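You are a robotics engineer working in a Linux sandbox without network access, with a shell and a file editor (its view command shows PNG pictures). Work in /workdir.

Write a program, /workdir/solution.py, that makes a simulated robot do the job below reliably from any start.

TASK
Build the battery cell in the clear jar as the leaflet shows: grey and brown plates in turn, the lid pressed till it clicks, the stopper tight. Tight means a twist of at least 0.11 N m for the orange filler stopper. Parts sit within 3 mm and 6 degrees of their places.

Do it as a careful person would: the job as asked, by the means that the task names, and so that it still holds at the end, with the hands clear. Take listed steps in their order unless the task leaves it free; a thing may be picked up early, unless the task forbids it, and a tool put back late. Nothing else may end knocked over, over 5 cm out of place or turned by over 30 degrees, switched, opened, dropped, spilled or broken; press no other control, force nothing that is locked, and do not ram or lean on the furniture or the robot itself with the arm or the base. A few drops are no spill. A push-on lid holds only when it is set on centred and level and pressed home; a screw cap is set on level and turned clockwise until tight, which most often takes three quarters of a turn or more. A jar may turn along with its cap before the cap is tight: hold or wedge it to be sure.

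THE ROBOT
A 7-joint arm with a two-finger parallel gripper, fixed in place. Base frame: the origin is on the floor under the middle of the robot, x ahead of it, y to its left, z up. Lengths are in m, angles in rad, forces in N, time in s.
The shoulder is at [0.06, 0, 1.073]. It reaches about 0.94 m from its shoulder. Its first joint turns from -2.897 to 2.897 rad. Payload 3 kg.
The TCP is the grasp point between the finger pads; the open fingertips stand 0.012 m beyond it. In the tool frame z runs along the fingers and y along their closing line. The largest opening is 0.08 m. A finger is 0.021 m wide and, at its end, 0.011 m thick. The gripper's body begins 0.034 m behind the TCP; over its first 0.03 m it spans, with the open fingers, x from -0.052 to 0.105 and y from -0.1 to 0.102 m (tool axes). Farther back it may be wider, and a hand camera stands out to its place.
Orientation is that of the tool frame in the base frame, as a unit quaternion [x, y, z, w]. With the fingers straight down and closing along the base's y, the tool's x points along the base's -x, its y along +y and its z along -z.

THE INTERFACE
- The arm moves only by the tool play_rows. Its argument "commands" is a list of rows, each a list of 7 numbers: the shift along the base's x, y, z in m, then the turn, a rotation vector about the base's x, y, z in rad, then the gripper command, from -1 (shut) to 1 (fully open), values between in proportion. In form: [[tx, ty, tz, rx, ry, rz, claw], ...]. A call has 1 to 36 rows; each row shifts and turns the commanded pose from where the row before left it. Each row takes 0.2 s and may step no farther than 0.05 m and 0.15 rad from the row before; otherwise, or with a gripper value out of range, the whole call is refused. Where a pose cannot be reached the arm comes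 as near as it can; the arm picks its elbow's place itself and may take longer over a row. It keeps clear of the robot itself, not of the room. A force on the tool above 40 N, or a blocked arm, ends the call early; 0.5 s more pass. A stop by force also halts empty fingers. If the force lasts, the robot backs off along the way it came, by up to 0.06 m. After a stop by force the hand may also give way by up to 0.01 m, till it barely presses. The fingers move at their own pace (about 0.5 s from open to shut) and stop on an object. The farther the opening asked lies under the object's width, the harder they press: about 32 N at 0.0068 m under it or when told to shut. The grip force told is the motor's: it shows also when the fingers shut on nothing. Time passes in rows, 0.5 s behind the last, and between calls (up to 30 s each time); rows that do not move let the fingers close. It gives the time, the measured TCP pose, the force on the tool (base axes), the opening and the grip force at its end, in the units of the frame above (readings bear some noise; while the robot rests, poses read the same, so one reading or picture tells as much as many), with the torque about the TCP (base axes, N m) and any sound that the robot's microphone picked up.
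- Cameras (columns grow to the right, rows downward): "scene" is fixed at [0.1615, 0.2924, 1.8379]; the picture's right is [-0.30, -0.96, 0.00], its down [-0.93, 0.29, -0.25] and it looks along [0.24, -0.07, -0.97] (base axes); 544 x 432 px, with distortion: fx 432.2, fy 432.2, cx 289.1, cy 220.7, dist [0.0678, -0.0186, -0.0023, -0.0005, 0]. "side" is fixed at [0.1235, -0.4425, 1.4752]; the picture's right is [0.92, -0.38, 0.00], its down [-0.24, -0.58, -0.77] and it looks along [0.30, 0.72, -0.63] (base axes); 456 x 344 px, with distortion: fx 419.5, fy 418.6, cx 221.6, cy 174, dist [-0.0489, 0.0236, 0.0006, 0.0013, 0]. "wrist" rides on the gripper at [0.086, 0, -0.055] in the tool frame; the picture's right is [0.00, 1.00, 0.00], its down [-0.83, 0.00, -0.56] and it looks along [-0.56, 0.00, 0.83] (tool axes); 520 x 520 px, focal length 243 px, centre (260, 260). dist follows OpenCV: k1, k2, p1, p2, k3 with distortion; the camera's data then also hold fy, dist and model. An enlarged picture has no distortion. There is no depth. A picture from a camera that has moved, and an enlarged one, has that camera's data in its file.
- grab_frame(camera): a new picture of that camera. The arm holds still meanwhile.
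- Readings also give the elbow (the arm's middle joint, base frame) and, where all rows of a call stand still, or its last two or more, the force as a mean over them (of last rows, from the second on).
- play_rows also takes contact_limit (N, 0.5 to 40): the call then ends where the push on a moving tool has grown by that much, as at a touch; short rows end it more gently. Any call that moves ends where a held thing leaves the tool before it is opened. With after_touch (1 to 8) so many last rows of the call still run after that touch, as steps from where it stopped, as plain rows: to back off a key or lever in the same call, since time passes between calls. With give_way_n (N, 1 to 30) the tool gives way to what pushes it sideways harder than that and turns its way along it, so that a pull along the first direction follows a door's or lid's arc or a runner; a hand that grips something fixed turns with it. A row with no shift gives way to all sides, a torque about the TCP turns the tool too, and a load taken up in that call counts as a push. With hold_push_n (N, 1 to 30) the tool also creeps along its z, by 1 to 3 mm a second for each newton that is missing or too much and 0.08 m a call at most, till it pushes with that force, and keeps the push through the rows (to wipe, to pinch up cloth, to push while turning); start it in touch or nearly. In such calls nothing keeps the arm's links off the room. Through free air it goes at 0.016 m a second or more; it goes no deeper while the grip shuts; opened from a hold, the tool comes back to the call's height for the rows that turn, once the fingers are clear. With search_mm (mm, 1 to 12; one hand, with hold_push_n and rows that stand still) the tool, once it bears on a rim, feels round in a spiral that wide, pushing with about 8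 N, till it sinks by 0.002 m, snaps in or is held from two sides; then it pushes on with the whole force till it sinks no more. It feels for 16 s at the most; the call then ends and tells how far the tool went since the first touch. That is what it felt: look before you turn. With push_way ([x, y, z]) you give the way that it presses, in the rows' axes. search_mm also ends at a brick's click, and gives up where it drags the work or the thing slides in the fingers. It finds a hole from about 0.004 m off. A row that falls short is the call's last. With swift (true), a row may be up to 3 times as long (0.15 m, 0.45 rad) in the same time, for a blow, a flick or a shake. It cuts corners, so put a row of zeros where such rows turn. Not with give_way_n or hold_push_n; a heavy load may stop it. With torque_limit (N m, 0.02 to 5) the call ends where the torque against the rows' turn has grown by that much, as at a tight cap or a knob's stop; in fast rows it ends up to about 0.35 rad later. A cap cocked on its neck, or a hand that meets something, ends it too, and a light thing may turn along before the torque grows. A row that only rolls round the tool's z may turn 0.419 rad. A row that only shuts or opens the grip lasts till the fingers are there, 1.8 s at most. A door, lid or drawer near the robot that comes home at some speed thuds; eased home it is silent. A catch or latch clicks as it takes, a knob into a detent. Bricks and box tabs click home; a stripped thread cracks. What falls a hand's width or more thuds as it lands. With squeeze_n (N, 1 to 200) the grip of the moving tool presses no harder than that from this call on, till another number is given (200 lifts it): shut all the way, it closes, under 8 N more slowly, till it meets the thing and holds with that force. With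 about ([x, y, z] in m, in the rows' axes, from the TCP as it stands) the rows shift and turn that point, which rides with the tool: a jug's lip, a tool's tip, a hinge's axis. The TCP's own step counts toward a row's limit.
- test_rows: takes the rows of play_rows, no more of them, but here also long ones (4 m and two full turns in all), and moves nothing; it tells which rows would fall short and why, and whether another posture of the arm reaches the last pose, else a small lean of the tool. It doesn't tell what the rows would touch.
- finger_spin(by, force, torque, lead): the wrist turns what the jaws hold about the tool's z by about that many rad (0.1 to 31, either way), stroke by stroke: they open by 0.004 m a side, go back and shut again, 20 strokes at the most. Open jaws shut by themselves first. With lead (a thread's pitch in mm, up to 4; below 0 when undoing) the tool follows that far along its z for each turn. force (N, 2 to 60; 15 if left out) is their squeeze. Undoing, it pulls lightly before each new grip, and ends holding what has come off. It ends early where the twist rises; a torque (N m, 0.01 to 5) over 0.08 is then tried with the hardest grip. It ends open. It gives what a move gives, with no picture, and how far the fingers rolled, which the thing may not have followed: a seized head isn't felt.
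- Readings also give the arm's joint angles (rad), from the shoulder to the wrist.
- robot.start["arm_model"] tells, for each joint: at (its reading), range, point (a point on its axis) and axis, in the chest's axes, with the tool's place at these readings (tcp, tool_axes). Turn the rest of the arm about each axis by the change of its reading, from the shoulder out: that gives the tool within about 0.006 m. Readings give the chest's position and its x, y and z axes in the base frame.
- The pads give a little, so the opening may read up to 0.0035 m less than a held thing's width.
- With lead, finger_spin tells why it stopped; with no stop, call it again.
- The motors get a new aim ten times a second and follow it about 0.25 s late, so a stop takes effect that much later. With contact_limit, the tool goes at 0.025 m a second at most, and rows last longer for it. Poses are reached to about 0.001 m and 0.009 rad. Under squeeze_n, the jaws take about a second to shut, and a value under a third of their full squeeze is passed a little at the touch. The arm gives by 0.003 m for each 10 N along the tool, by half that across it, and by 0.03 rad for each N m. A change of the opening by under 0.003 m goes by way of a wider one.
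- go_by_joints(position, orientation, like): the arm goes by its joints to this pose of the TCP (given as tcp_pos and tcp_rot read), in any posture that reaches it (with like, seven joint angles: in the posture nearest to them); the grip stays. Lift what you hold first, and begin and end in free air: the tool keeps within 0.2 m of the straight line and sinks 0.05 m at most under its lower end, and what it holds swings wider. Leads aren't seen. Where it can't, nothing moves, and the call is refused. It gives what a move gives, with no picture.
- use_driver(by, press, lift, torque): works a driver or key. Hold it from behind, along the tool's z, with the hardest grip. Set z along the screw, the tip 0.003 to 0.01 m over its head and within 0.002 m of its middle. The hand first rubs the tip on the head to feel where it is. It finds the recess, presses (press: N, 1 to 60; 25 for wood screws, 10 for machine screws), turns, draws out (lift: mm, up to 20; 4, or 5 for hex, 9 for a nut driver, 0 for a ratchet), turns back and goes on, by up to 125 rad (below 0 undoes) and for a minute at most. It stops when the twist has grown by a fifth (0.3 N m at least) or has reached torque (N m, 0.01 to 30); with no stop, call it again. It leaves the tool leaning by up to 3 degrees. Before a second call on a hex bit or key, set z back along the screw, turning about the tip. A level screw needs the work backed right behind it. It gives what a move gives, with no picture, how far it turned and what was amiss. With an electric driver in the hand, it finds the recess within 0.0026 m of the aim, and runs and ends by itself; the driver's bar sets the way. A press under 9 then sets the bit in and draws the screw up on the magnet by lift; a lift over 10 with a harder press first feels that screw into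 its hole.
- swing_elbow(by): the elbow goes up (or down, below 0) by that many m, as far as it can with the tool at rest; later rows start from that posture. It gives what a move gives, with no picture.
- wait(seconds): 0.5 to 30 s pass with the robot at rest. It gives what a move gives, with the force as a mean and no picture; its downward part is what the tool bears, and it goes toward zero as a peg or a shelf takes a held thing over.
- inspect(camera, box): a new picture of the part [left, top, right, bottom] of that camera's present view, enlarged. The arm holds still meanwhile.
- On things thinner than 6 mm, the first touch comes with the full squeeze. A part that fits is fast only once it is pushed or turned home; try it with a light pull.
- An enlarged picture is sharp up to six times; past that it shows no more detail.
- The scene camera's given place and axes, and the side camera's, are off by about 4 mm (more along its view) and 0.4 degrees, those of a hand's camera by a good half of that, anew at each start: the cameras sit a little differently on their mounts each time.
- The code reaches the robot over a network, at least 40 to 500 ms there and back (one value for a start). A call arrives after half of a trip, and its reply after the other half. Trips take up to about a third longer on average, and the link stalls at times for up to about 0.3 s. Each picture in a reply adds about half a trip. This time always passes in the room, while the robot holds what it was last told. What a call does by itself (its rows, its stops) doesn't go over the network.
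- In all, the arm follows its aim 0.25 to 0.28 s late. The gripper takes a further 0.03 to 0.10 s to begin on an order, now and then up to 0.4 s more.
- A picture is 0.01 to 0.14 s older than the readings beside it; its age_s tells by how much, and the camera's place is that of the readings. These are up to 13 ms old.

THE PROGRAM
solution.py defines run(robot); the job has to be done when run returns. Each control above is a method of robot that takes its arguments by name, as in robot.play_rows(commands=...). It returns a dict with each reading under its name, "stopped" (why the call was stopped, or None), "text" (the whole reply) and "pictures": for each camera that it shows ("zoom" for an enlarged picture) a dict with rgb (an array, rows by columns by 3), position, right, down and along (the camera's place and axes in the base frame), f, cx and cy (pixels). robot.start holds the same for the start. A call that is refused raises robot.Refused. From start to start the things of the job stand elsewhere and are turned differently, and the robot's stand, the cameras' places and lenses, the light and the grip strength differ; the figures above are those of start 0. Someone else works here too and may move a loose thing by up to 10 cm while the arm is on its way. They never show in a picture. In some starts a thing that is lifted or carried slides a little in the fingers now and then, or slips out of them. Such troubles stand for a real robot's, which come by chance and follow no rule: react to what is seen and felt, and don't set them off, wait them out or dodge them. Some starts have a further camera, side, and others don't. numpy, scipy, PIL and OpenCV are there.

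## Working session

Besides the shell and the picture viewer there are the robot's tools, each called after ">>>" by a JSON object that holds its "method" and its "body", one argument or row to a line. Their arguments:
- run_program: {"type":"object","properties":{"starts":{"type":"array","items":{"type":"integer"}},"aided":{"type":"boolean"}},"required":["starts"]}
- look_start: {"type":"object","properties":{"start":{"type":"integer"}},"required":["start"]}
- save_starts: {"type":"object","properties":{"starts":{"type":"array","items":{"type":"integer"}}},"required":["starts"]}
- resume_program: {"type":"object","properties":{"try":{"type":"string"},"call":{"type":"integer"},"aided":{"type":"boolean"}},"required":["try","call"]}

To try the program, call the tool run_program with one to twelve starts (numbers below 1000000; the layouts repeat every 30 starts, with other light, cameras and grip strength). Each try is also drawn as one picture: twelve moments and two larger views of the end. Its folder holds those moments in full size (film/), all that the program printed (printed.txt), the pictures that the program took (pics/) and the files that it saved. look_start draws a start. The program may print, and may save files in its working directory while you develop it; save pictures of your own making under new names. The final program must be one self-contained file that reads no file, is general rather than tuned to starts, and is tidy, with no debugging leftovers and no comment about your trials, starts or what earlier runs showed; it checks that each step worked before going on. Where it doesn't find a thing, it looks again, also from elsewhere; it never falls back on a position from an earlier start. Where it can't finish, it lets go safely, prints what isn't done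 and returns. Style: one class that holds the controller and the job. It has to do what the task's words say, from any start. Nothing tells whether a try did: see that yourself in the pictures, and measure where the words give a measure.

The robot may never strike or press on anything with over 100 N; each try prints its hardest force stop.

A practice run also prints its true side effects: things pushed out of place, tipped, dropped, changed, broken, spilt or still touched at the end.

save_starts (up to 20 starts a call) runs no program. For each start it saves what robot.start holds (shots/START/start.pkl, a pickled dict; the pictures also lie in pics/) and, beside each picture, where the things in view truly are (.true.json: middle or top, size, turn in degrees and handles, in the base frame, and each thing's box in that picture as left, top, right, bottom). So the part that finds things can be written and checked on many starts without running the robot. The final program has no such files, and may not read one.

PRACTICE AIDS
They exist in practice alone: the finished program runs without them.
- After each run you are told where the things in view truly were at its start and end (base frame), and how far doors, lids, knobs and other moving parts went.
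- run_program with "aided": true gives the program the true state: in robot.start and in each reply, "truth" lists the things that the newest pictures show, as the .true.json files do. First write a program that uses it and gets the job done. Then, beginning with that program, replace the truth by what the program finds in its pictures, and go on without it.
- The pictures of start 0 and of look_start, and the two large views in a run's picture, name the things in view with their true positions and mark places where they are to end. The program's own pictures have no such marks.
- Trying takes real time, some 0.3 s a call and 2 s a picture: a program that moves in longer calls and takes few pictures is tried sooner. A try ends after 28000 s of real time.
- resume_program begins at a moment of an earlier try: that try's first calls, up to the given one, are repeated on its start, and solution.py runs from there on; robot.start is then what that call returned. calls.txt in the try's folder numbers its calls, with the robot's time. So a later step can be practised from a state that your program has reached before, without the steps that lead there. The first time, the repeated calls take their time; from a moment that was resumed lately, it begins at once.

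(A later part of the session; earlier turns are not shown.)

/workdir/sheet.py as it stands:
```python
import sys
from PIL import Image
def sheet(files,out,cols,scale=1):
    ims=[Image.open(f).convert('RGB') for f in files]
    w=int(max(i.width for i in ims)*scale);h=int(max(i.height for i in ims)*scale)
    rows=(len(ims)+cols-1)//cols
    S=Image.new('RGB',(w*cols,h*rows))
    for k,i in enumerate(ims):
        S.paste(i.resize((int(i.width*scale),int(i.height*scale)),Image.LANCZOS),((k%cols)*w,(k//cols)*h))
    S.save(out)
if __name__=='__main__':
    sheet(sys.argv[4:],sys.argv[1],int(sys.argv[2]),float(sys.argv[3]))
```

View /tmp/a.png

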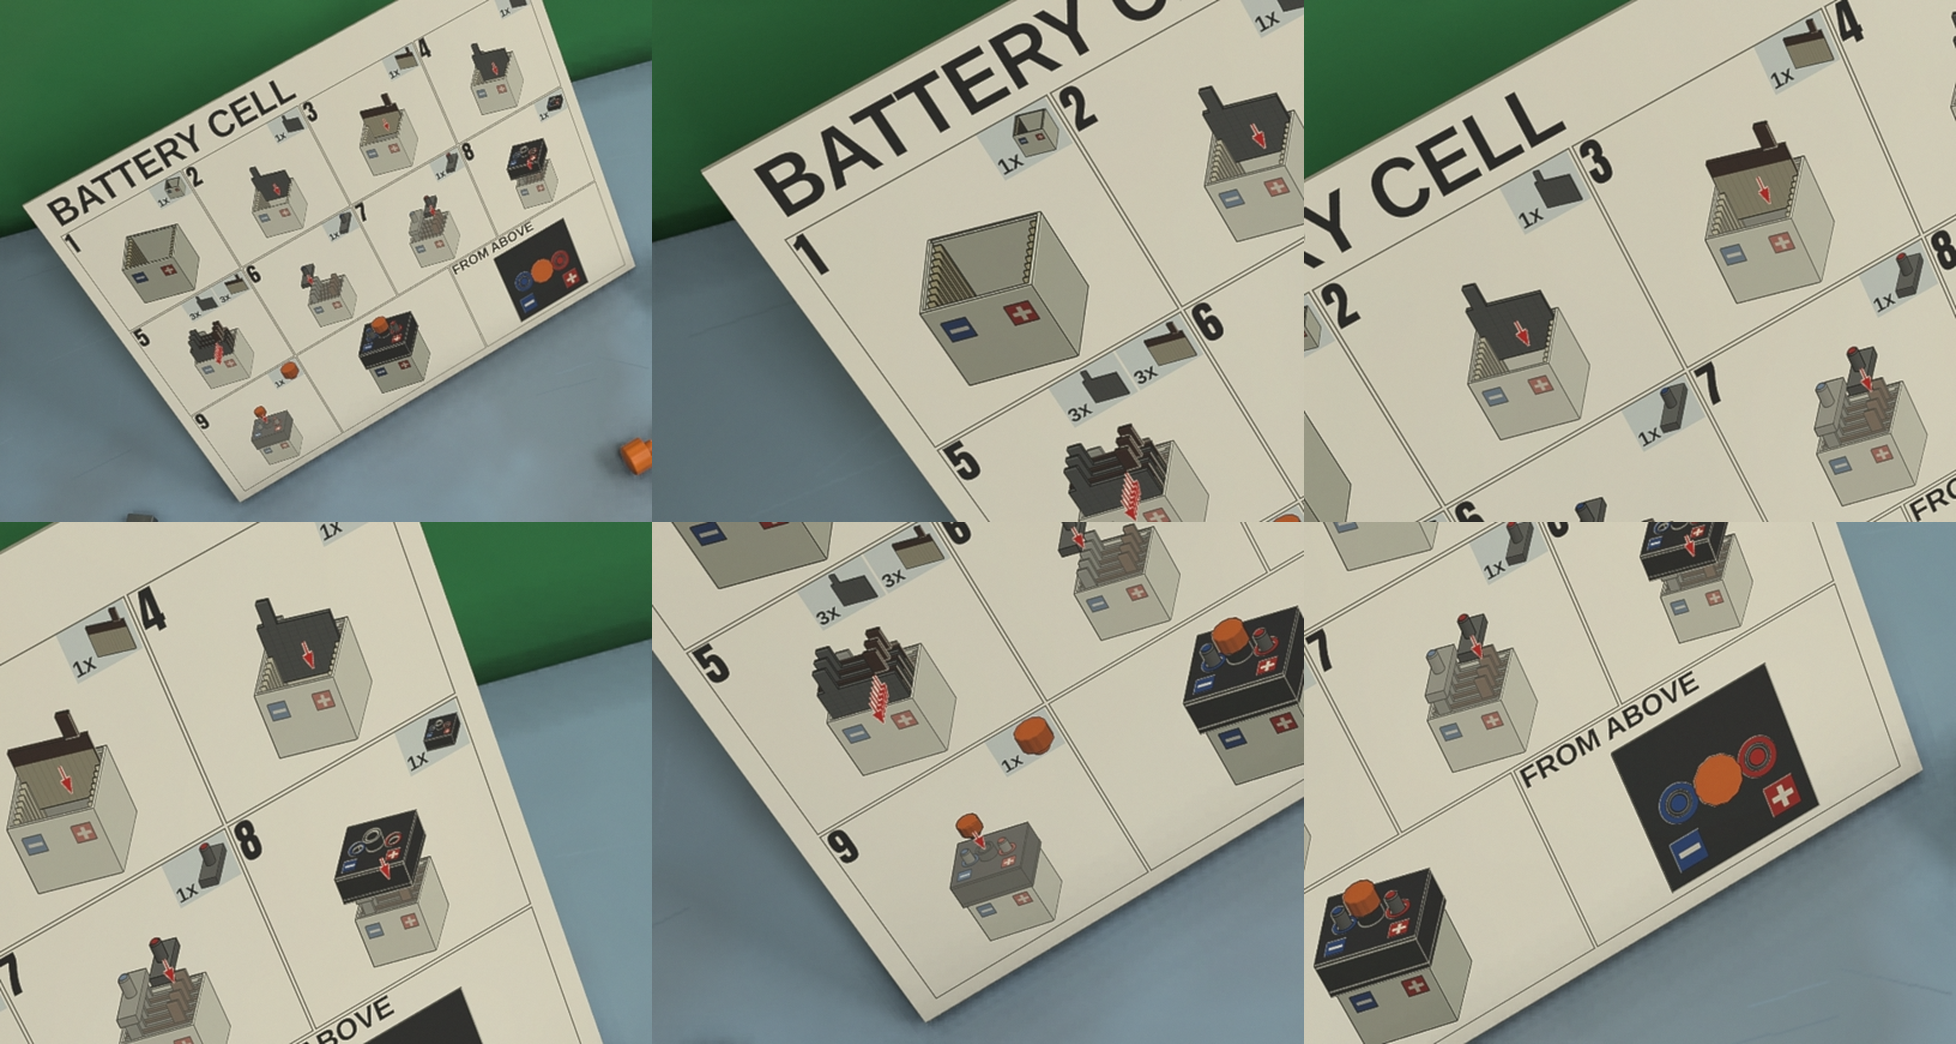

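View /tmp/b.png

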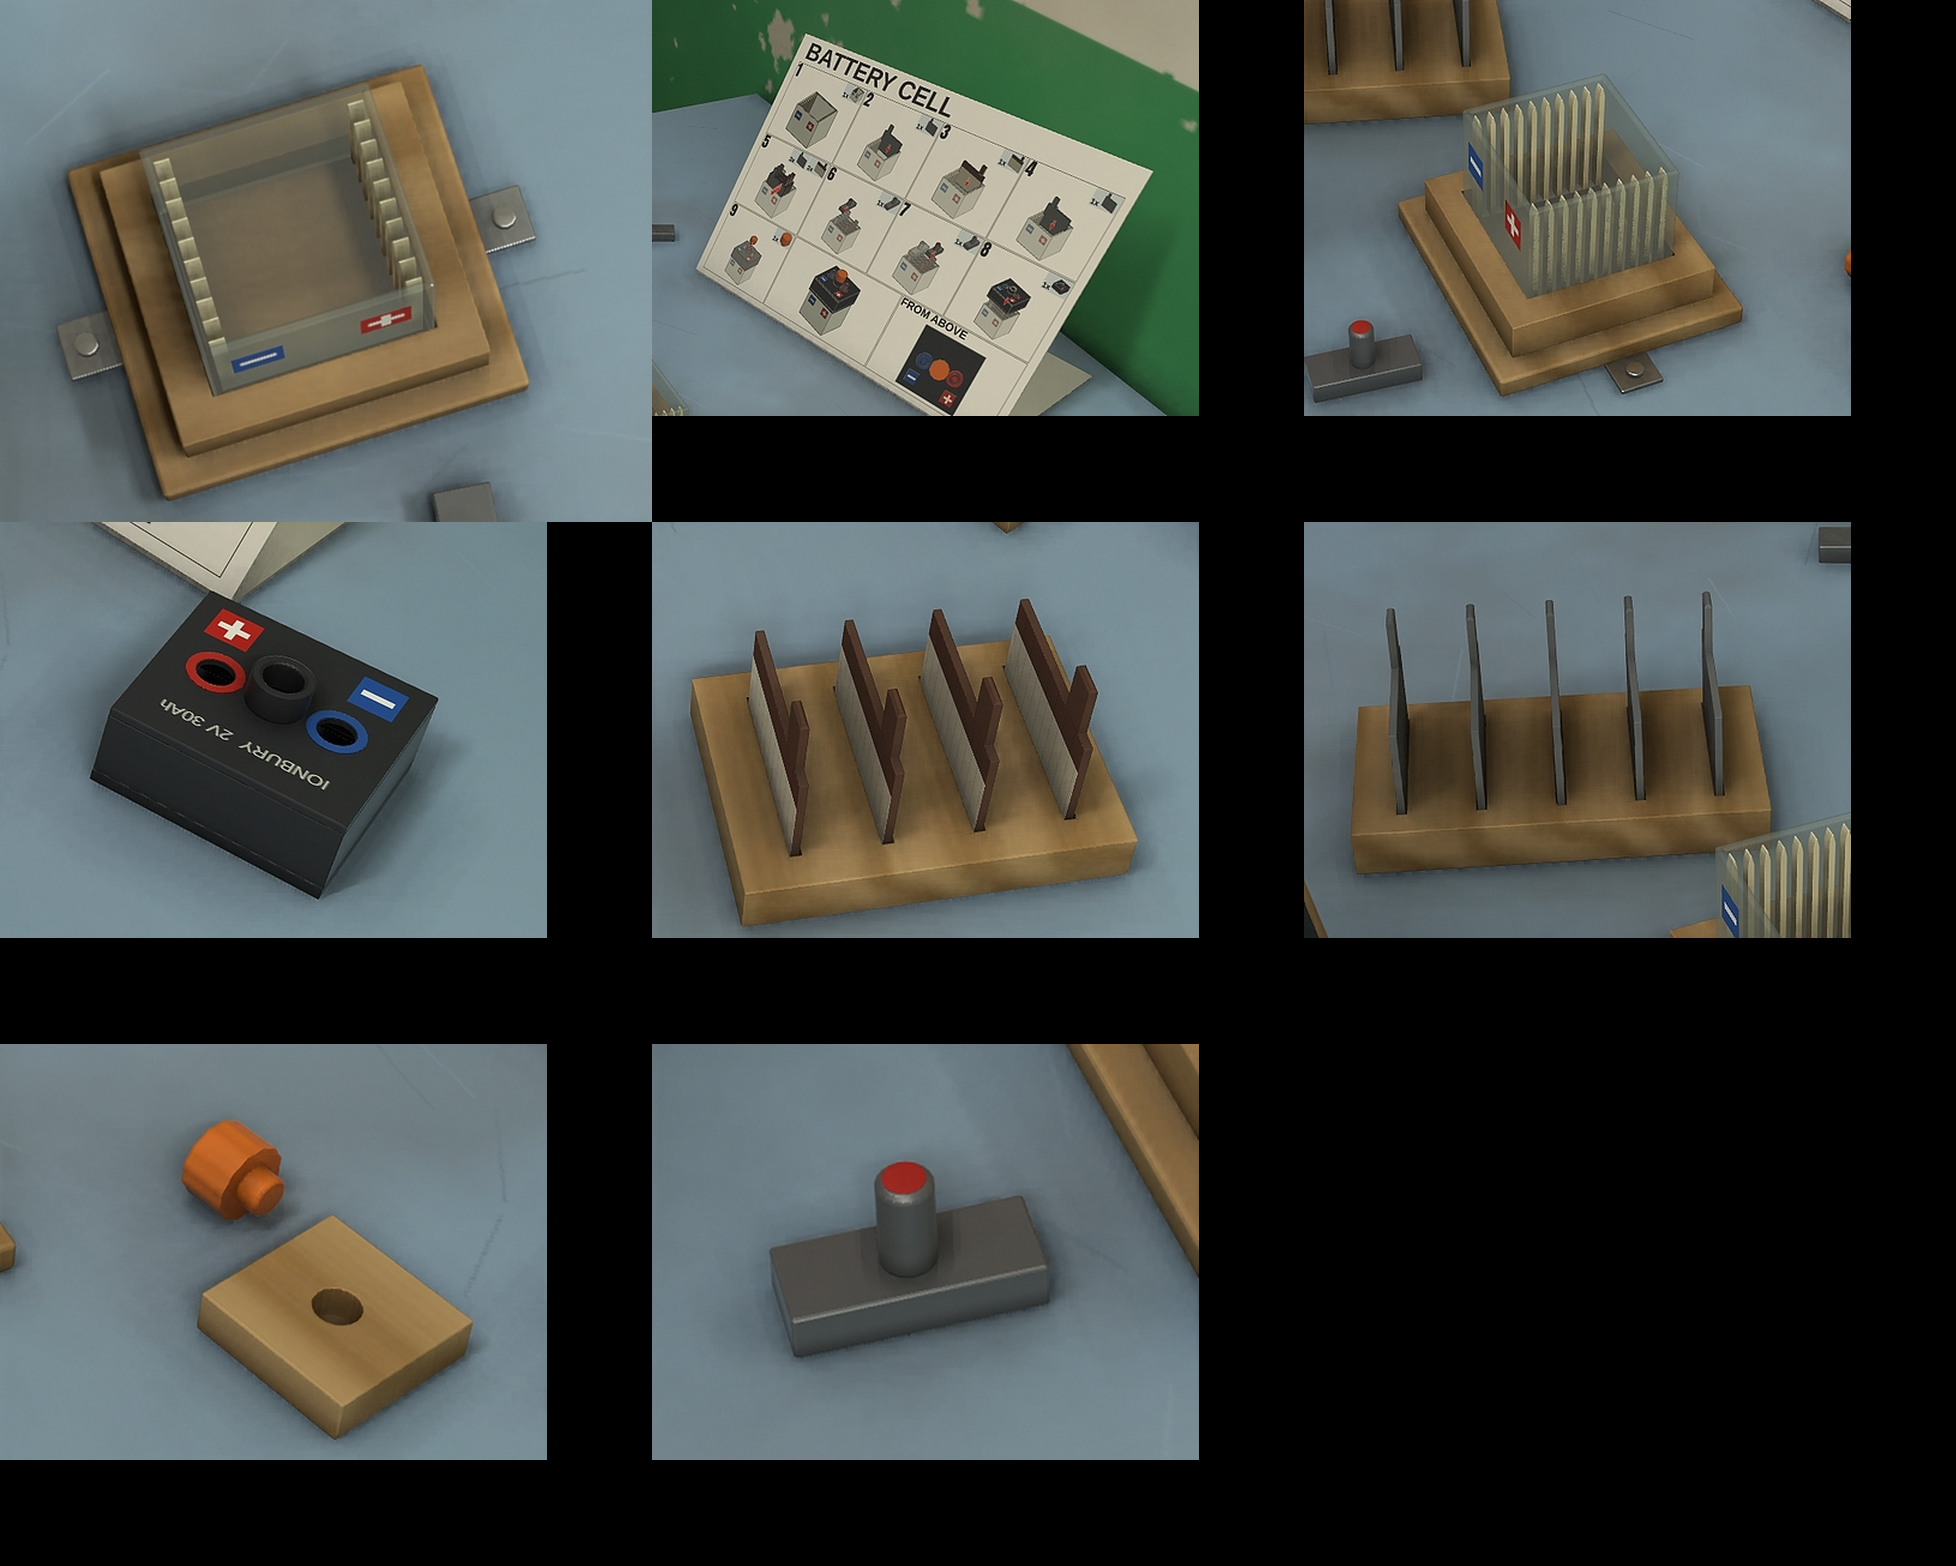

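View /workdir/runs/002_start0/film.png

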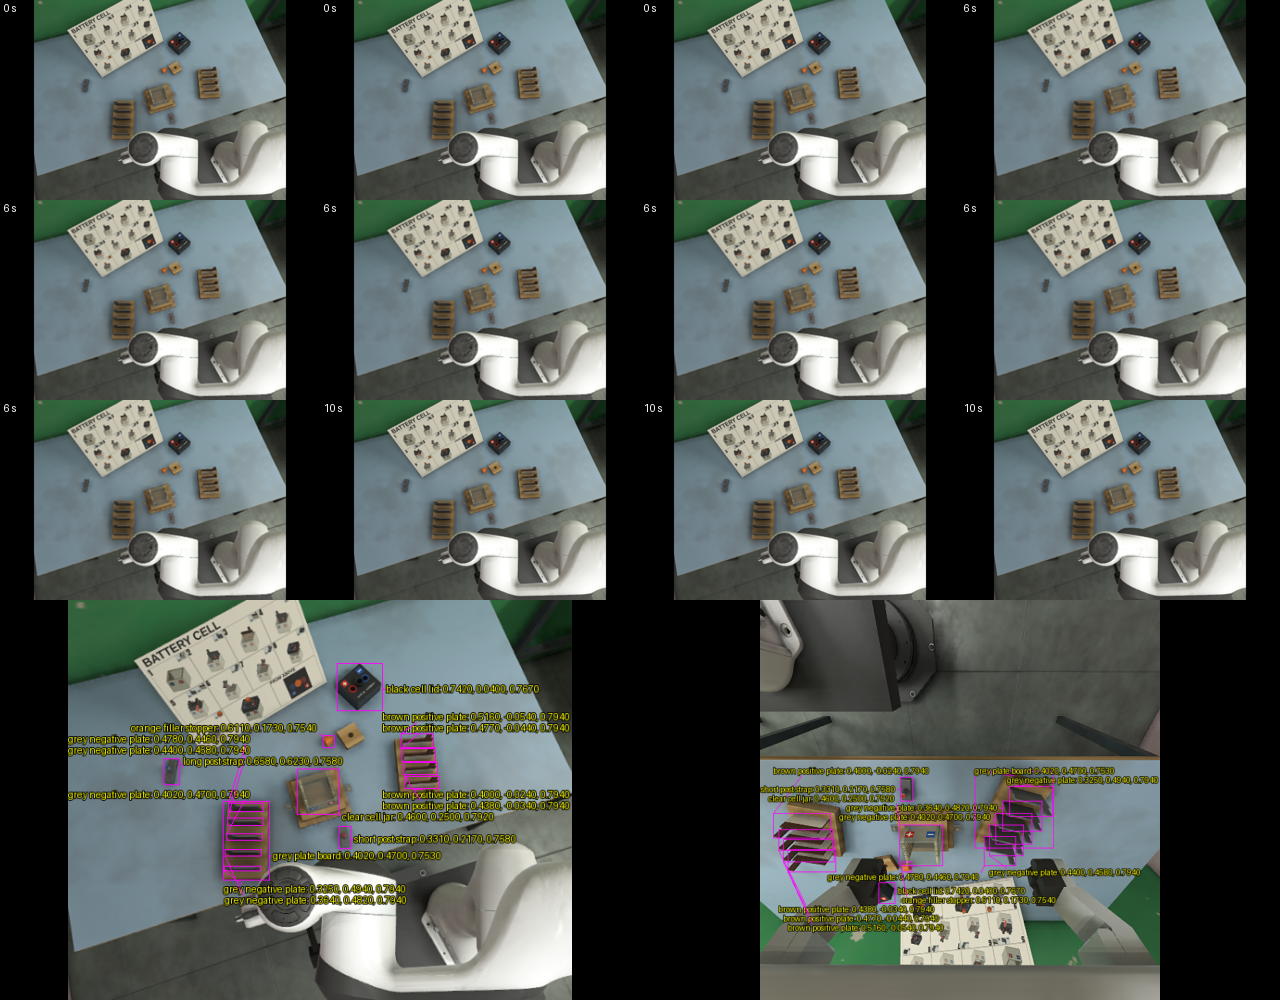

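```bash
cd /workdir; cat > truths.py <<'E'
import json,pickle,numpy as np
def things(s):
    import glob
    T={}
    for f in glob.glob(f'/workdir/shots/{s}/pics/000_*.true.json'):
        for t in json.load(open(f))['things']:
            T[(t['name'],tuple(t['centre']))]=t
    return [T[k] for k in sorted(T)]
if __name__=='__main__':
  names=set()
  for s in range(20):
    T=things(s)
    names|={t['name'] for t in T}
    j=[t for t in T if 'jar' in t['name']][0]
    a=np.radians(j['yaw']);R=np.array([[np.cos(a),np.sin(a)],[-np.sin(a),np.cos(a)]])
    o=f"{s} jar {j['centre'][:2]} {j['yaw']:.0f} "
    for n in ['grey neg','brown pos','long','short','lid','stopper','rest']:
        L=[t for t in T if n in t['name']]
        if not L: o+=f'| {n} none';continue
        c=np.mean([t['centre'] for t in L],0)
        r=R@(c[:2]-j['centre'][:2])
        o+=f"| {n[:5]}{len(L) if len(L)>1 else ''} {r[0]*100:.0f},{r[1]*100:.0f} r{np.hypot(c[0]-.06,c[1]):.2f} y{(L[0]['yaw']-j['yaw']+180)%360-180:.0f}"+(f" T{L[0]['tilt']}" if L[0]['tilt'] else '')
    print(o)
  print(names)
E
python3 truths.py
```

```text
0 jar [0.46, 0.25] -90 | grey 5 -22,-6 r0.58 y-17| brown4 29,-0 r0.40 y-14| long -37,20 r0.86 y-23| short 3,-13 r0.35 y-6| lid 21,28 r0.68 y-154| stopp 8,15 r0.58 y105 T90| rest none
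1 jar [0.29, 0.502] -45 | grey 5 -24,4 r0.71 y-18| brown4 22,9 r0.61 y12| long -16,-14 r0.51 y-65| short 28,-7 r0.46 y28| lid -4,18 r0.74 y-161| stopp 11,2 r0.54 y-103| rest none
2 jar [0.46, 0.15] -90 | grey 5 -24,6 r0.61 y24| brown4 19,-1 r0.40 y-22| long -15,-14 r0.40 y171| short 36,7 r0.52 y128| lid -7,15 r0.59 y173| stopp 20,24 r0.65 y89| rest none
3 jar [0.29, 0.502] -45 | grey 5 -22,-1 r0.65 y3| brown4 22,-5 r0.47 y-3| long -38,5 r0.81 y-9| short 18,16 r0.67 y-66| lid -24,19 r0.83 y-166| stopp 0,-10 r0.46 y-45| rest 8,14 r0.67 y0
4 jar [0.51, 0.25] -90 | grey 5 -22,1 r0.66 y-1| brown4 27,7 r0.52 y2| long -22,20 r0.80 y164| short 16,-14 r0.32 y105| lid -3,19 r0.70 y-37| stopp 10,-5 r0.43 y155| rest none
5 jar [0.46, 0.2] -90 | grey 5 -20,-0 r0.56 y8| brown4 21,-2 r0.38 y34| long -33,0 r0.66 y-174| short 44,-10 r0.39 y-128| lid 22,17 r0.57 y-23| stopp -2,22 r0.66 y-99| rest none
6 jar [0.255, 0.537] -45 | grey 5 -27,-2 r0.71 y-13| brown4 17,-8 r0.45 y-34| long -14,-3 r0.62 y-21| short 28,16 r0.67 y-172| lid -12,17 r0.78 y-92| stopp -13,-11 r0.55 y-102| rest noneTraceback (most recent call last):
  File "/workdir/truths.py", line 14, in <module>
    j=[t for t in T if 'jar' in t['name']][0]
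      ~~~~~~~~~~~~~~~~~~~~~~~~~~~~~~~~~~~~^^^
IndexError: list index out of range
```

```bash
cd /workdir; sed -i "s/j=\[t for t in T if 'jar' in t\['name'\]\]\[0\]/j=([t for t in T if 'jar' in t['name']] or [dict(centre=[0,0,0],yaw=0)])[0]/" truths.py; python3 truths.py | tail -15; python3 sheet.py /tmp/a.png 4 0.9 shots/{9,10,11,12,13,14,15,16,17,18,19}/pics/000_scene.png
```

```text
6 jar [0.255, 0.537] -45 | grey 5 -27,-2 r0.71 y-13| brown4 17,-8 r0.45 y-34| long -14,-3 r0.62 y-21| short 28,16 r0.67 y-172| lid -12,17 r0.78 y-92| stopp -13,-11 r0.55 y-102| rest none
7 jar [0, 0] 0 | grey 5 7,72 r0.72 y-23| brown4 33,42 r0.50 y-43| long -10,78 r0.80 y147| short 57,57 r0.77 y98| lid 27,81 r0.84 y16| stopp 46,64 r0.76 y-10| rest none
8 jar [0.29, 0.431] -45 | grey 5 -27,-2 r0.61 y-5| brown4 19,-3 r0.44 y25| long -14,-11 r0.45 y1| short 35,6 r0.57 y-143| lid -12,16 r0.68 y5| stopp 26,16 r0.64 y0| rest 8,14 r0.62 y0
9 jar [0, 0] 0 | grey 5 19,77 r0.78 y-35| brown4 43,33 r0.49 y-14| long 36,64 r0.70 y-152| short 59,48 r0.72 y118| lid 44,70 r0.79 y125| stopp 18,57 r0.58 y-4| rest none
10 jar [0.255, 0.467] -45 | grey 5 -18,2 r0.62 y14| brown4 27,-6 r0.41 y13| long -40,-2 r0.74 y-35| short 7,-13 r0.36 y-133| lid 19,11 r0.58 y99| stopp -6,11 r0.64 y-35| rest 8,14 r0.62 y0
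11 jar [0.2, -0.46] 180 | grey 5 -26,11 r0.69 y5| brown4 17,-4 r0.42 y-12| long -2,-12 r0.38 y51| short 39,2 r0.54 y68| lid -12,11 r0.63 y-179| stopp -0,14 r0.62 y-88| rest 8,14 r0.61 y0
12 jar [0.51, 0.2] -90 | grey 5 -21,-5 r0.57 y-16| brown4 21,11 r0.56 y-13| long -44,-5 r0.76 y63| short 39,-2 r0.47 y-155| lid -4,17 r0.67 y98| stopp 2,11 r0.59 y-4 T90| rest none
13 jar [0, 0] 0 | grey 5 48,52 r0.67 y-87| brown4 49,2 r0.43 y-93| long 52,63 r0.78 y-66| short 41,18 r0.39 y-149| lid 67,51 r0.79 y-180| stopp 70,8 r0.64 y-94| rest none
14 jar [0.29, 0.502] -45 | grey 5 -27,6 r0.74 y-10| brown4 28,-0 r0.52 y-13| long -45,1 r0.83 y10| short 19,14 r0.65 y-54| lid -13,13 r0.72 y82| stopp -9,-12 r0.49 y-6| rest 8,14 r0.67 y0
15 jar [0, 0] 0 | grey 5 21,78 r0.79 y-53| brown4 40,39 r0.51 y-21| long 10,60 r0.60 y49| short 59,39 r0.66 y-97| lid 38,73 r0.80 y139| stopp 23,51 r0.54 y42| rest none
16 jar [0, 0] 0 | grey 5 14,65 r0.65 y-44| brown4 48,31 r0.53 y-63| long 19,35 r0.37 y75| short 55,14 r0.51 y105| lid 6,82 r0.83 y170| stopp 34,37 r0.47 y99 T12| rest none
17 jar [0.219, 0.502] -45 | grey 5 -19,-7 r0.59 y8| brown4 27,-5 r0.42 y-32| long -19,24 r0.83 y-98| short 43,1 r0.51 y-169| lid -10,13 r0.68 y-37| stopp 33,9 r0.57 y3| rest none
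18 jar [0.255, 0.608] -45 | grey 5 -22,4 r0.80 y9| brown4 26,3 r0.59 y7| long -0,-14 r0.52 y84| short 26,-12 r0.45 y-156| lid -8,12 r0.78 y107| stopp 23,19 r0.76 y79| rest none
19 jar [0.29, 0.502] -45 | grey 5 -25,3 r0.70 y-20| brown4 21,-6 r0.46 y7| long -31,-15 r0.62 y-7| short 17,19 r0.71 y51| lid -7,17 r0.74 y4| stopp 0,12 r0.66 y-3 T90| rest none
{'grey negative plate', 'brown positive plate', 'vent rest', 'black cell lid', 'long post strap', 'clear cell jar', 'brown plate board', 'short post strap', 'grey plate board', 'orange filler stopper'}
```

View /tmp/a.png

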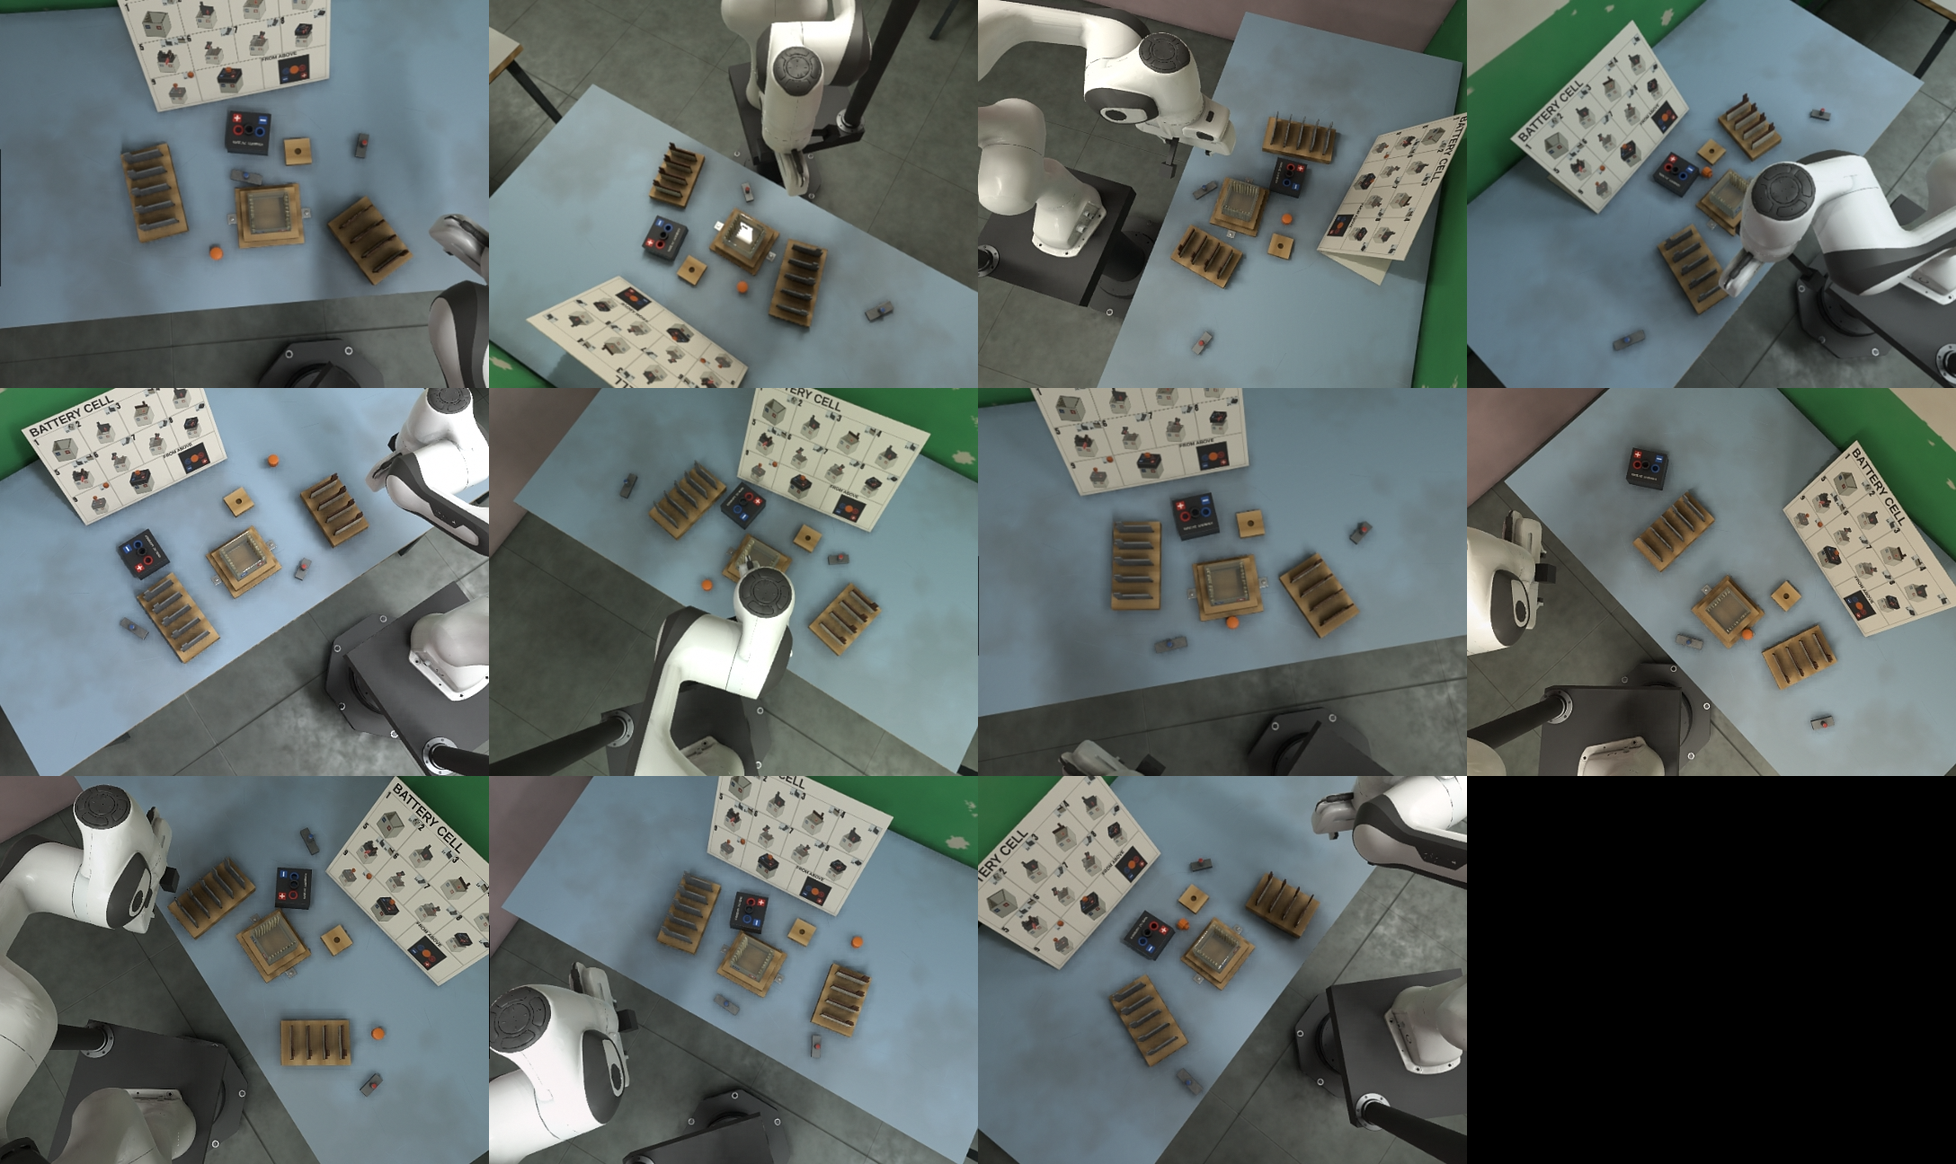

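```bash
cd /workdir; cat > dev.py <<'E'
import numpy as np, pickle, cv2
from scipy.spatial.transform import Rotation as Rot
DOWN=Rot.from_quat([0,1,0,0]).as_matrix()
def Rz(a): return Rot.from_rotvec([0,0,a]).as_matrix()
def Rx(a): return Rot.from_rotvec([a,0,0]).as_matrix()
def Ry(a): return Rot.from_rotvec([0,a,0]).as_matrix()
CAM=np.array([0.086,0,-0.055]); ALONG=np.array([-0.5622,0,0.827])
def proj(pic,P):
    P=np.atleast_2d(P)-pic['position']
    z=P@pic['along']
    return np.c_[pic['cx']+pic['f']*(P@pic['right'])/z,pic['cy']+pic['f']*(P@pic['down'])/z]
class Dev:
    def __init__(s,robot):
        s.r=robot; s.last=robot.start; s.claw=1.0; s.n=0; s.truth={}
        s.take(robot.start)
    def take(s,r):
        if 'tcp_pos' in r:
            s.last=r; s.p=np.array(r['tcp_pos']); s.R=Rot.from_quat(r['tcp_rot']).as_matrix()
        if 'truth' in r: s.tr=r['truth']
        return r
    def rows(s,p,R,step=0.04,turn=0.14,claw=None):
        d=np.asarray(p)-s.p; w=Rot.from_matrix(R@s.R.T).as_rotvec()
        n=int(max(1,np.ceil(np.linalg.norm(d)/step),np.ceil(np.linalg.norm(w)/turn)))
        if claw is not None: s.claw=claw
        return [[*(d/n),*(w/n),s.claw]]*n
    def go(s,p,R=None,step=0.04,turn=0.14,claw=None,quiet=False,**kw):
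        if R is None: R=s.R
        rows=s.rows(p,R,step,turn,claw)
        while rows:
            r=s.take(s.r.play_rows(commands=[[float(x) for x in q] for q in rows[:36]],**kw)); rows=rows[36:]
            if r['stopped']: break
        if not quiet: s.say('go',p,R)
        return r
    def say(s,tag,p=None,R=None):
        r=s.last
        e='' if p is None else f"err {np.round((s.p-p)*1000,1)} {np.round(np.degrees(Rot.from_matrix(s.R@R.T).as_rotvec()),2)}"
        print(f"{tag} t={r['time']} p={r['tcp_pos']} {e} F={r['force']} T={r['wrist_torque']} w={r['width']} ff={r['finger_force']} stop={r['stopped']}",{k:v for k,v in r.items() if k not in ('time','tcp_pos','tcp_rot','force','wrist_torque','width','finger_force','stopped','text','pictures','truth','joint angles','elbow','chest position','chest axes')},flush=True)
    def grip(s,width,n=1,**kw):
        s.claw=float(np.clip(width/0.04-1,-1,1))
        r=s.take(s.r.play_rows(commands=[[0,0,0,0,0,0,s.claw]]*n,**kw)); s.say('grip'); return r
    def view(s,target,dist,yaw,pitch=0.0):
        R=Rz(yaw)@Ry(pitch)@DOWN
        p=np.asarray(target)-R@(CAM+dist*ALONG)
        return p,R
    def snap(s,name,cam='wrist'):
        r=s.r.grab_frame(camera=cam); pic=r['pictures'][cam]; s.save(name,pic,r); return pic
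    def zoom(s,name,pic,c,half,cam='wrist'):
        uv=proj(pic,c)[0]; z=(np.asarray(c)-pic['position'])@pic['along']; h=half*pic['f']/z
        H,W=pic['rgb'].shape[:2]
        box=[int(max(0,uv[0]-h)),int(max(0,uv[1]-h)),int(min(W,uv[0]+h)),int(min(H,uv[1]+h))]
        r=s.r.inspect(camera=cam,box=box); q=r['pictures']['zoom']; s.save(name,q,r); return q
    def save(s,name,pic,r):
        d=dict(pic); d.update(p=s.p,R=s.R,truth=r.get('truth'),width=s.last['width'])
        pickle.dump(d,open(name+'.pkl','wb')); cv2.imwrite(name+'.png',pic['rgb'][:,:,::-1])
E
cat > solution.py <<'E'
import sys; sys.path.insert(0,'/workdir')
from dev import *
def run(robot):
    d=Dev(robot)
    print(robot.start['truth'])
    def look(name,c,dist,yaw,pitch,half):
        p,R=d.view(c,dist,np.radians(yaw),np.radians(pitch))
        if np.linalg.norm(p-d.p)>0.15: d.go([d.p[0],d.p[1],max(d.p[2],0.95)]); d.go([p[0],p[1],max(p[2],0.95)],R)
        r=d.go(p,R); print(list(r['pictures']), r['joint angles'])
        pic=d.snap(name+'_w'); d.zoom(name,pic,c,half)
    J=[0.46,0.25,0.81]
    look('jar0',J,0.25,0,0,0.07)
    print(d.last['text'])
    look('jar1',J,0.22,0,34,0.06)
    look('jar2',J,0.25,90,0,0.07)
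    look('jar3',J,0.25,-90,0,0.07)
    look('jar4',J,0.3,0,-25,0.07)
    G=[0.364,0.482,0.80]
    look('grey0',[0.325,0.494,0.80],0.3,-17,-25,0.07)
    look('grey1',[0.402,0.47,0.80],0.3,-17,0,0.13)
    look('grey2',[0.402,0.47,0.80],0.3,73,0,0.13)
    look('brown0',[0.4,-0.024,0.80],0.25,-14,-15,0.07)
    look('brown1',[0.458,-0.039,0.80],0.3,76,0,0.11)
    look('long0',[0.658,0.623,0.755],0.22,67,0,0.045)
    look('long1',[0.658,0.623,0.755],0.22,-23,0,0.045)
    look('lid0',[0.742,0.04,0.78],0.25,26,0,0.07)
    look('lid1',[0.742,0.04,0.78],0.25,26,25,0.07)
    look('stop0',[0.611,0.173,0.754],0.28,15,0,0.035)
    look('stop1',[0.611,0.173,0.754],0.28,-75,0,0.035)
E
```

```text
(no output)
```

>>> {"method": "run_program", "body": {
  "starts": [0],
  "aided": true
}}

```text
start 0: the program ran to its end; ended at 99 s after 66 calls; force stops 0; side effects: none; picture: runs/003_start0/film.png
truly, at the start (base frame, m): grey negative plate middle [0.325, 0.494, 0.794], turned -107.0 degrees; grey negative plate middle [0.364, 0.482, 0.794], turned -107.0 degrees; grey negative plate middle [0.402, 0.47, 0.794], turned -107.0 degrees; grey negative plate middle [0.44, 0.458, 0.794], turned -107.0 degrees; grey negative plate middle [0.478, 0.446, 0.794], turned -107.0 degrees; long post strap middle [0.658, 0.623, 0.758], turned -113.0 degrees; brown positive plate middle [0.4, -0.024, 0.794], turned -104.0 degrees; brown positive plate middle [0.438, -0.034, 0.794], turned -104.0 degrees; brown positive plate middle [0.477, -0.044, 0.794], turned -104.0 degrees; brown positive plate middle [0.516, -0.054, 0.794], turned -104.0 degrees; short post strap middle [0.331, 0.217, 0.758], turned -96.0 degrees; black cell lid middle [0.742, 0.04,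 0.767], turned 116.0 degrees; orange filler stopper middle [0.611, 0.173, 0.754], turned 15.0 degrees; grey plate board middle [0.402, 0.47, 0.753], turned -107.0 degrees; clear cell jar middle [0.46, 0.25, 0.792], turned -90.0 degrees
truly, at the end (base frame, m): grey negative plate middle [0.325, 0.494, 0.794], turned -107.0 degrees; grey negative plate middle [0.364, 0.482, 0.794], turned -107.0 degrees; grey negative plate middle [0.402, 0.47, 0.794], turned -107.0 degrees; grey negative plate middle [0.44, 0.458, 0.794], turned -107.0 degrees; grey negative plate middle [0.478, 0.446, 0.794], turned -107.0 degrees; long post strap middle [0.658, 0.623, 0.758], turned -113.0 degrees; brown positive plate middle [0.4, -0.024, 0.794], turned -104.0 degrees; brown positive plate middle [0.438, -0.034, 0.794], turned -104.0 degrees; brown positive plate middle [0.477, -0.044, 0.794], turned -104.0 degrees; brown positive plate middle [0.516, -0.054, 0.794], turned -104.0 degrees; short post strap middle [0.331, 0.217, 0.758], turned -96.0 degrees; black cell lid middle [0.742, 0.04, 0.767], turned 116.0 degrees; orange filler stopper middle [0.611, 0.173, 0.754], turned 15.0 degrees; clear cell jar middle [0.46, 0.25, 0.792], turned -90.0 degrees; vent rest middle [0.607, 0.108, 0.748], turned -76.0 degrees; leaflet middle [0.83, 0.349, 0.873], turned -74.0 degrees
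798 ff=0.1 stop=None {'out of reach, approached as far as the arm can': 'row 1 (row 1: the arm is stretched; short by 0.029 m and 0.0 rad)', "joints allow a turn about the tool's z of": [2.443, -3.316]}
[] [0.564, 1.335, 0.997, 0.422, -0.963, 1.566, -0.257]
go t=73.4 p=[0.6311, 0.5655, 0.9368] err [  7.8 -72.2  54.9] [-0.42 -0.17 82.75] F=[-0.2, -0.4, 0.0] T=[0.01, -0.01, 0.01] w=0.0798 ff=0.0 stop=None {'out of reach, approached as far as the arm can': 'row 2 (row 2: the arm is stretched; short by 0.009 m and 0.14 rad)', "joints allow a turn about the tool's z of": [2.269, -3.491]}
[] [0.569, 1.325, 0.934, 0.443, -0.901, 1.541, -0.12]
go t=76.2 p=[0.6301, 0.5648, 0.9498] err [-1.  -0.7 -0.2] [ 0.16 -0.04  0.1 ] F=[0.6, 0.8, -0.2] T=[-0.01, 0.01, -0.05] w=0.0798 ff=0.1 stop=None {"joints allow a turn about the tool's z of": [2.269, -3.491]}
go t=80.3 p=[0.6952, 0.0161, 0.9504] err [2.2 0.  0.4] [ 0.33  0.08 -0.12] F=[-1.1, 0.4, -0.1] T=[0.02, 0.0, 0.0] w=0.0798 ff=0.0 stop=None {"joints allow a turn about the tool's z of": [2.269, -3.84]}
go t=81.5 p=[0.6925, 0.0168, 0.9307] err [-0.5  0.7 -1.1] [-0.39  0.15 -0.12] F=[-0.3, 0.0, 0.4] T=[0.0, 0.0, 0.01] w=0.0798 ff=0.0 stop=None {"joints allow a turn about the tool's z of": [2.269, -3.84]}
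[] [-0.935, 0.812, 1.148, 1.822, -0.845, 1.098, 0.08]
go t=85.0 p=[0.7556, 0.0466, 0.9418] err [0.4 0.2 1.2] [ 0.25 -0.29 -0.11] F=[0.6, -0.4, 0.4] T=[0.01, -0.02, 0.02] w=0.0798 ff=0.0 stop=None {"joints allow a turn about the tool's z of": [2.269, -3.491]}
[] [-0.278, 1.119, 0.883, 0.855, -0.822, 1.854, -0.103]
go t=87.6 p=[0.7555, 0.0462, 0.9497] err [-0.1 -0.4 -0.3] [0. 0. 0.] F=[-0.5, -0.4, 0.2] T=[-0.01, -0.07, 0.02] w=0.0798 ff=0.0 stop=None {"joints allow a turn about the tool's z of": [2.269, -3.491]}
go t=90.8 p=[0.5417, 0.1548, 0.9504] err [-0.3  0.3  0.4] [-0.11 -0.01 -0.05] F=[0.0, -0.2, 0.0] T=[0.02, 0.02, 0.0] w=0.0798 ff=0.1 stop=None {"joints allow a turn about the tool's z of": [1.92, -4.538]}
go t=92.1 p=[0.5417, 0.1552, 0.9307] err [-0.3  0.7  0.1] [-0.13  0.1  -0.05] F=[-0.6, 0.4, 0.8] T=[-0.01, 0.01, -0.02] w=0.0798 ff=0.0 stop=None {"joints allow a turn about the tool's z of": [1.92, -4.538]}
[] [-1.086, 0.55, 1.414, 2.316, -0.737, 0.881, 0.565]
go t=97.8 p=[0.5923, 0.24, 0.9292] err [-0.2 -2.  -1.4] [-0.02  0.16  0.11] F=[0.4, -0.5, 0.6] T=[0.0, 0.01, 0.0] w=0.0798 ff=0.0 stop=None {"joints allow a turn about the tool's z of": [0.175, -6.109]}
[] [-0.436, 0.452, 0.902, 2.058, -0.473, 0.853, 2.047]
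```

```bash
cd /workdir/runs/003_start0; tail -n +2 printed.txt | cut -c1-150 | head -32; python3 ../../sheet.py /tmp/a.png 3 1.25 jar0_w.png jar0.png jar1.png jar2.png jar3.png jar4.png; python3 ../../sheet.py /tmp/b.png 3 1.25 grey0.png grey1.png grey2.png brown0.png brown1.png long1.png lid0.png lid1.png stop1.png
```

```text
go t=1.0 p=[0.1909, 0.3431, 1.075] err [0. 0. 0.] [0. 0. 0.] F=[-0.3, -0.1, -0.7] T=[0.01, 0.04, 0.01] w=0.0798 ff=0.1 stop=None {'mean force': [0.23,
go t=3.4 p=[0.4055, 0.2489, 0.9617] err [ 0.1 -1.1 -0.1] [0.   0.23 0.  ] F=[0.5, 0.5, 0.3] T=[0.01, -0.01, -0.03] w=0.0798 ff=0.0 stop=None {"joints 
go t=4.6 p=[0.4053, 0.2506, 0.9614] err [-0.1  0.6 -0.4] [0. 0. 0.] F=[0.2, 0.0, -0.3] T=[-0.04, 0.01, -0.01] w=0.0798 ff=0.1 stop=None {"joints allow
[] [0.984, -0.204, -0.363, 2.601, -0.108, 0.737, 0.707]
time: 4.6
tcp_pos: [0.4053, 0.2506, 0.9614]
tcp_rot: [0.0, 1.0, 0.0, 0.0]
force: [0.2, 0.0, -0.3]
wrist_torque: [-0.04, 0.01, -0.01]
width: 0.0798
finger_force: 0.1
joint angles: [0.984, -0.204, -0.363, 2.601, -0.108, 0.737, 0.707]
elbow: [0.0916, -0.0062, 1.3967]
joints allow a turn about the tool's z of: [1.396, -5.061]
chest position: [0.0001, -0.0, 1.0731]
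chest axes: [[1.0, 0.0, 0.0], [0.0, 1.0, 0.0], [0.0, 0.0, 1.0]]
go t=8.0 p=[0.4995, 0.2496, 0.9367] err [-0.2 -0.4  0.4] [ 0.07 -0.17  0.22] F=[-0.3, 0.0, 0.8] T=[-0.02, -0.04, 0.0] w=0.0798 ff=0.1 stop=None {"join
[] [0.838, 0.393, -0.449, 1.908, 0.372, 1.461, 0.216]
go t=12.9 p=[0.4595, 0.1974, 0.9618] err [-0.5  2.   0. ] [ 0.16 -0.   -0.08] F=[0.0, 0.2, 0.4] T=[-0.03, -0.03, -0.02] w=0.0798 ff=0.1 stop=None {"jo
[] [0.916, -0.155, -0.464, 2.541, -0.098, 0.74, -1.038]
go t=21.9 p=[0.4589, 0.3046, 0.962] err [-1.1  0.   0.2] [-0.32 -0.16 -0.32] F=[-1.5, 0.3, 0.3] T=[-0.03, -0.07, 0.03] w=0.0798 ff=0.0 stop=None {"joi
[] [-0.988, -0.749, 1.557, 2.29, 0.88, 1.073, 1.616]
go t=24.7 p=[0.4591, 0.3045, 0.962] err [ 0.2 -0.1  0. ] [0.16 0.   0.32] F=[0.4, -0.3, 0.9] T=[0.0, -0.04, 0.03] w=0.0798 ff=0.0 stop=None {'mean for
go t=28.0 p=[0.3045, 0.2506, 0.9496] err [ 1.   0.6 -0.5] [ 0.14  0.04 -0.09] F=[0.4, 0.3, 0.1] T=[0.0, 0.0, -0.01] w=0.0798 ff=0.0 stop=None {"joints
go t=29.2 p=[0.3033, 0.2502, 0.9497] err [-0.2  0.2 -0.4] [ 0.05  0.04 -0.22] F=[-0.4, 0.6, -0.6] T=[0.01, 0.0, 0.02] w=0.0798 ff=0.1 stop=None {"join
[] [0.113, -0.757, 1.087, 2.997, 0.672, 0.429, 0.536]
go t=32.2 p=[0.3032, 0.2501, 0.9507] err [-0.1 -0.1  0.7] [0. 0. 0.] F=[0.3, 0.2, 0.4] T=[-0.01, 0.02, -0.01] w=0.0798 ff=0.0 stop=None {"joints allow
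go t=35.1 p=[0.1745, 0.5409, 0.9495] err [-0.8  1.1 -0.5] [-0.32  0.18 -0.04] F=[-0.5, 0.2, -1.3] T=[-0.02, -0.03, 0.0] w=0.0798 ff=0.1 stop=None {"jo
go t=36.3 p=[0.1758, 0.5393, 0.9408] err [ 0.5 -0.5  0.7] [0.23 0.1  0.09] F=[0.8, 0.2, 0.4] T=[0.02, -0.01, -0.03] w=0.0798 ff=0.0 stop=None {"joints
[] [-0.471, -0.681, 1.869, 2.143, 0.288, 0.867, 1.546]
go t=38.9 p=[0.1756, 0.5391, 0.9496] err [-0.2 -0.2 -0.4] [-0.02  0.    0.11] F=[0.5, 0.5, 0.1] T=[0.0, -0.02, -0.02] w=0.0798 ff=0.1 stop=None {"join
go t=40.9 p=[0.3234, 0.4943, 0.9939] err [0.4 0.1 0.8] [ 0.13  0.1  -0.02] F=[-0.6, 0.5, -0.3] T=[-0.03, -0.02, 0.04] w=0.0798 ff=0.1 stop=None {"join
```

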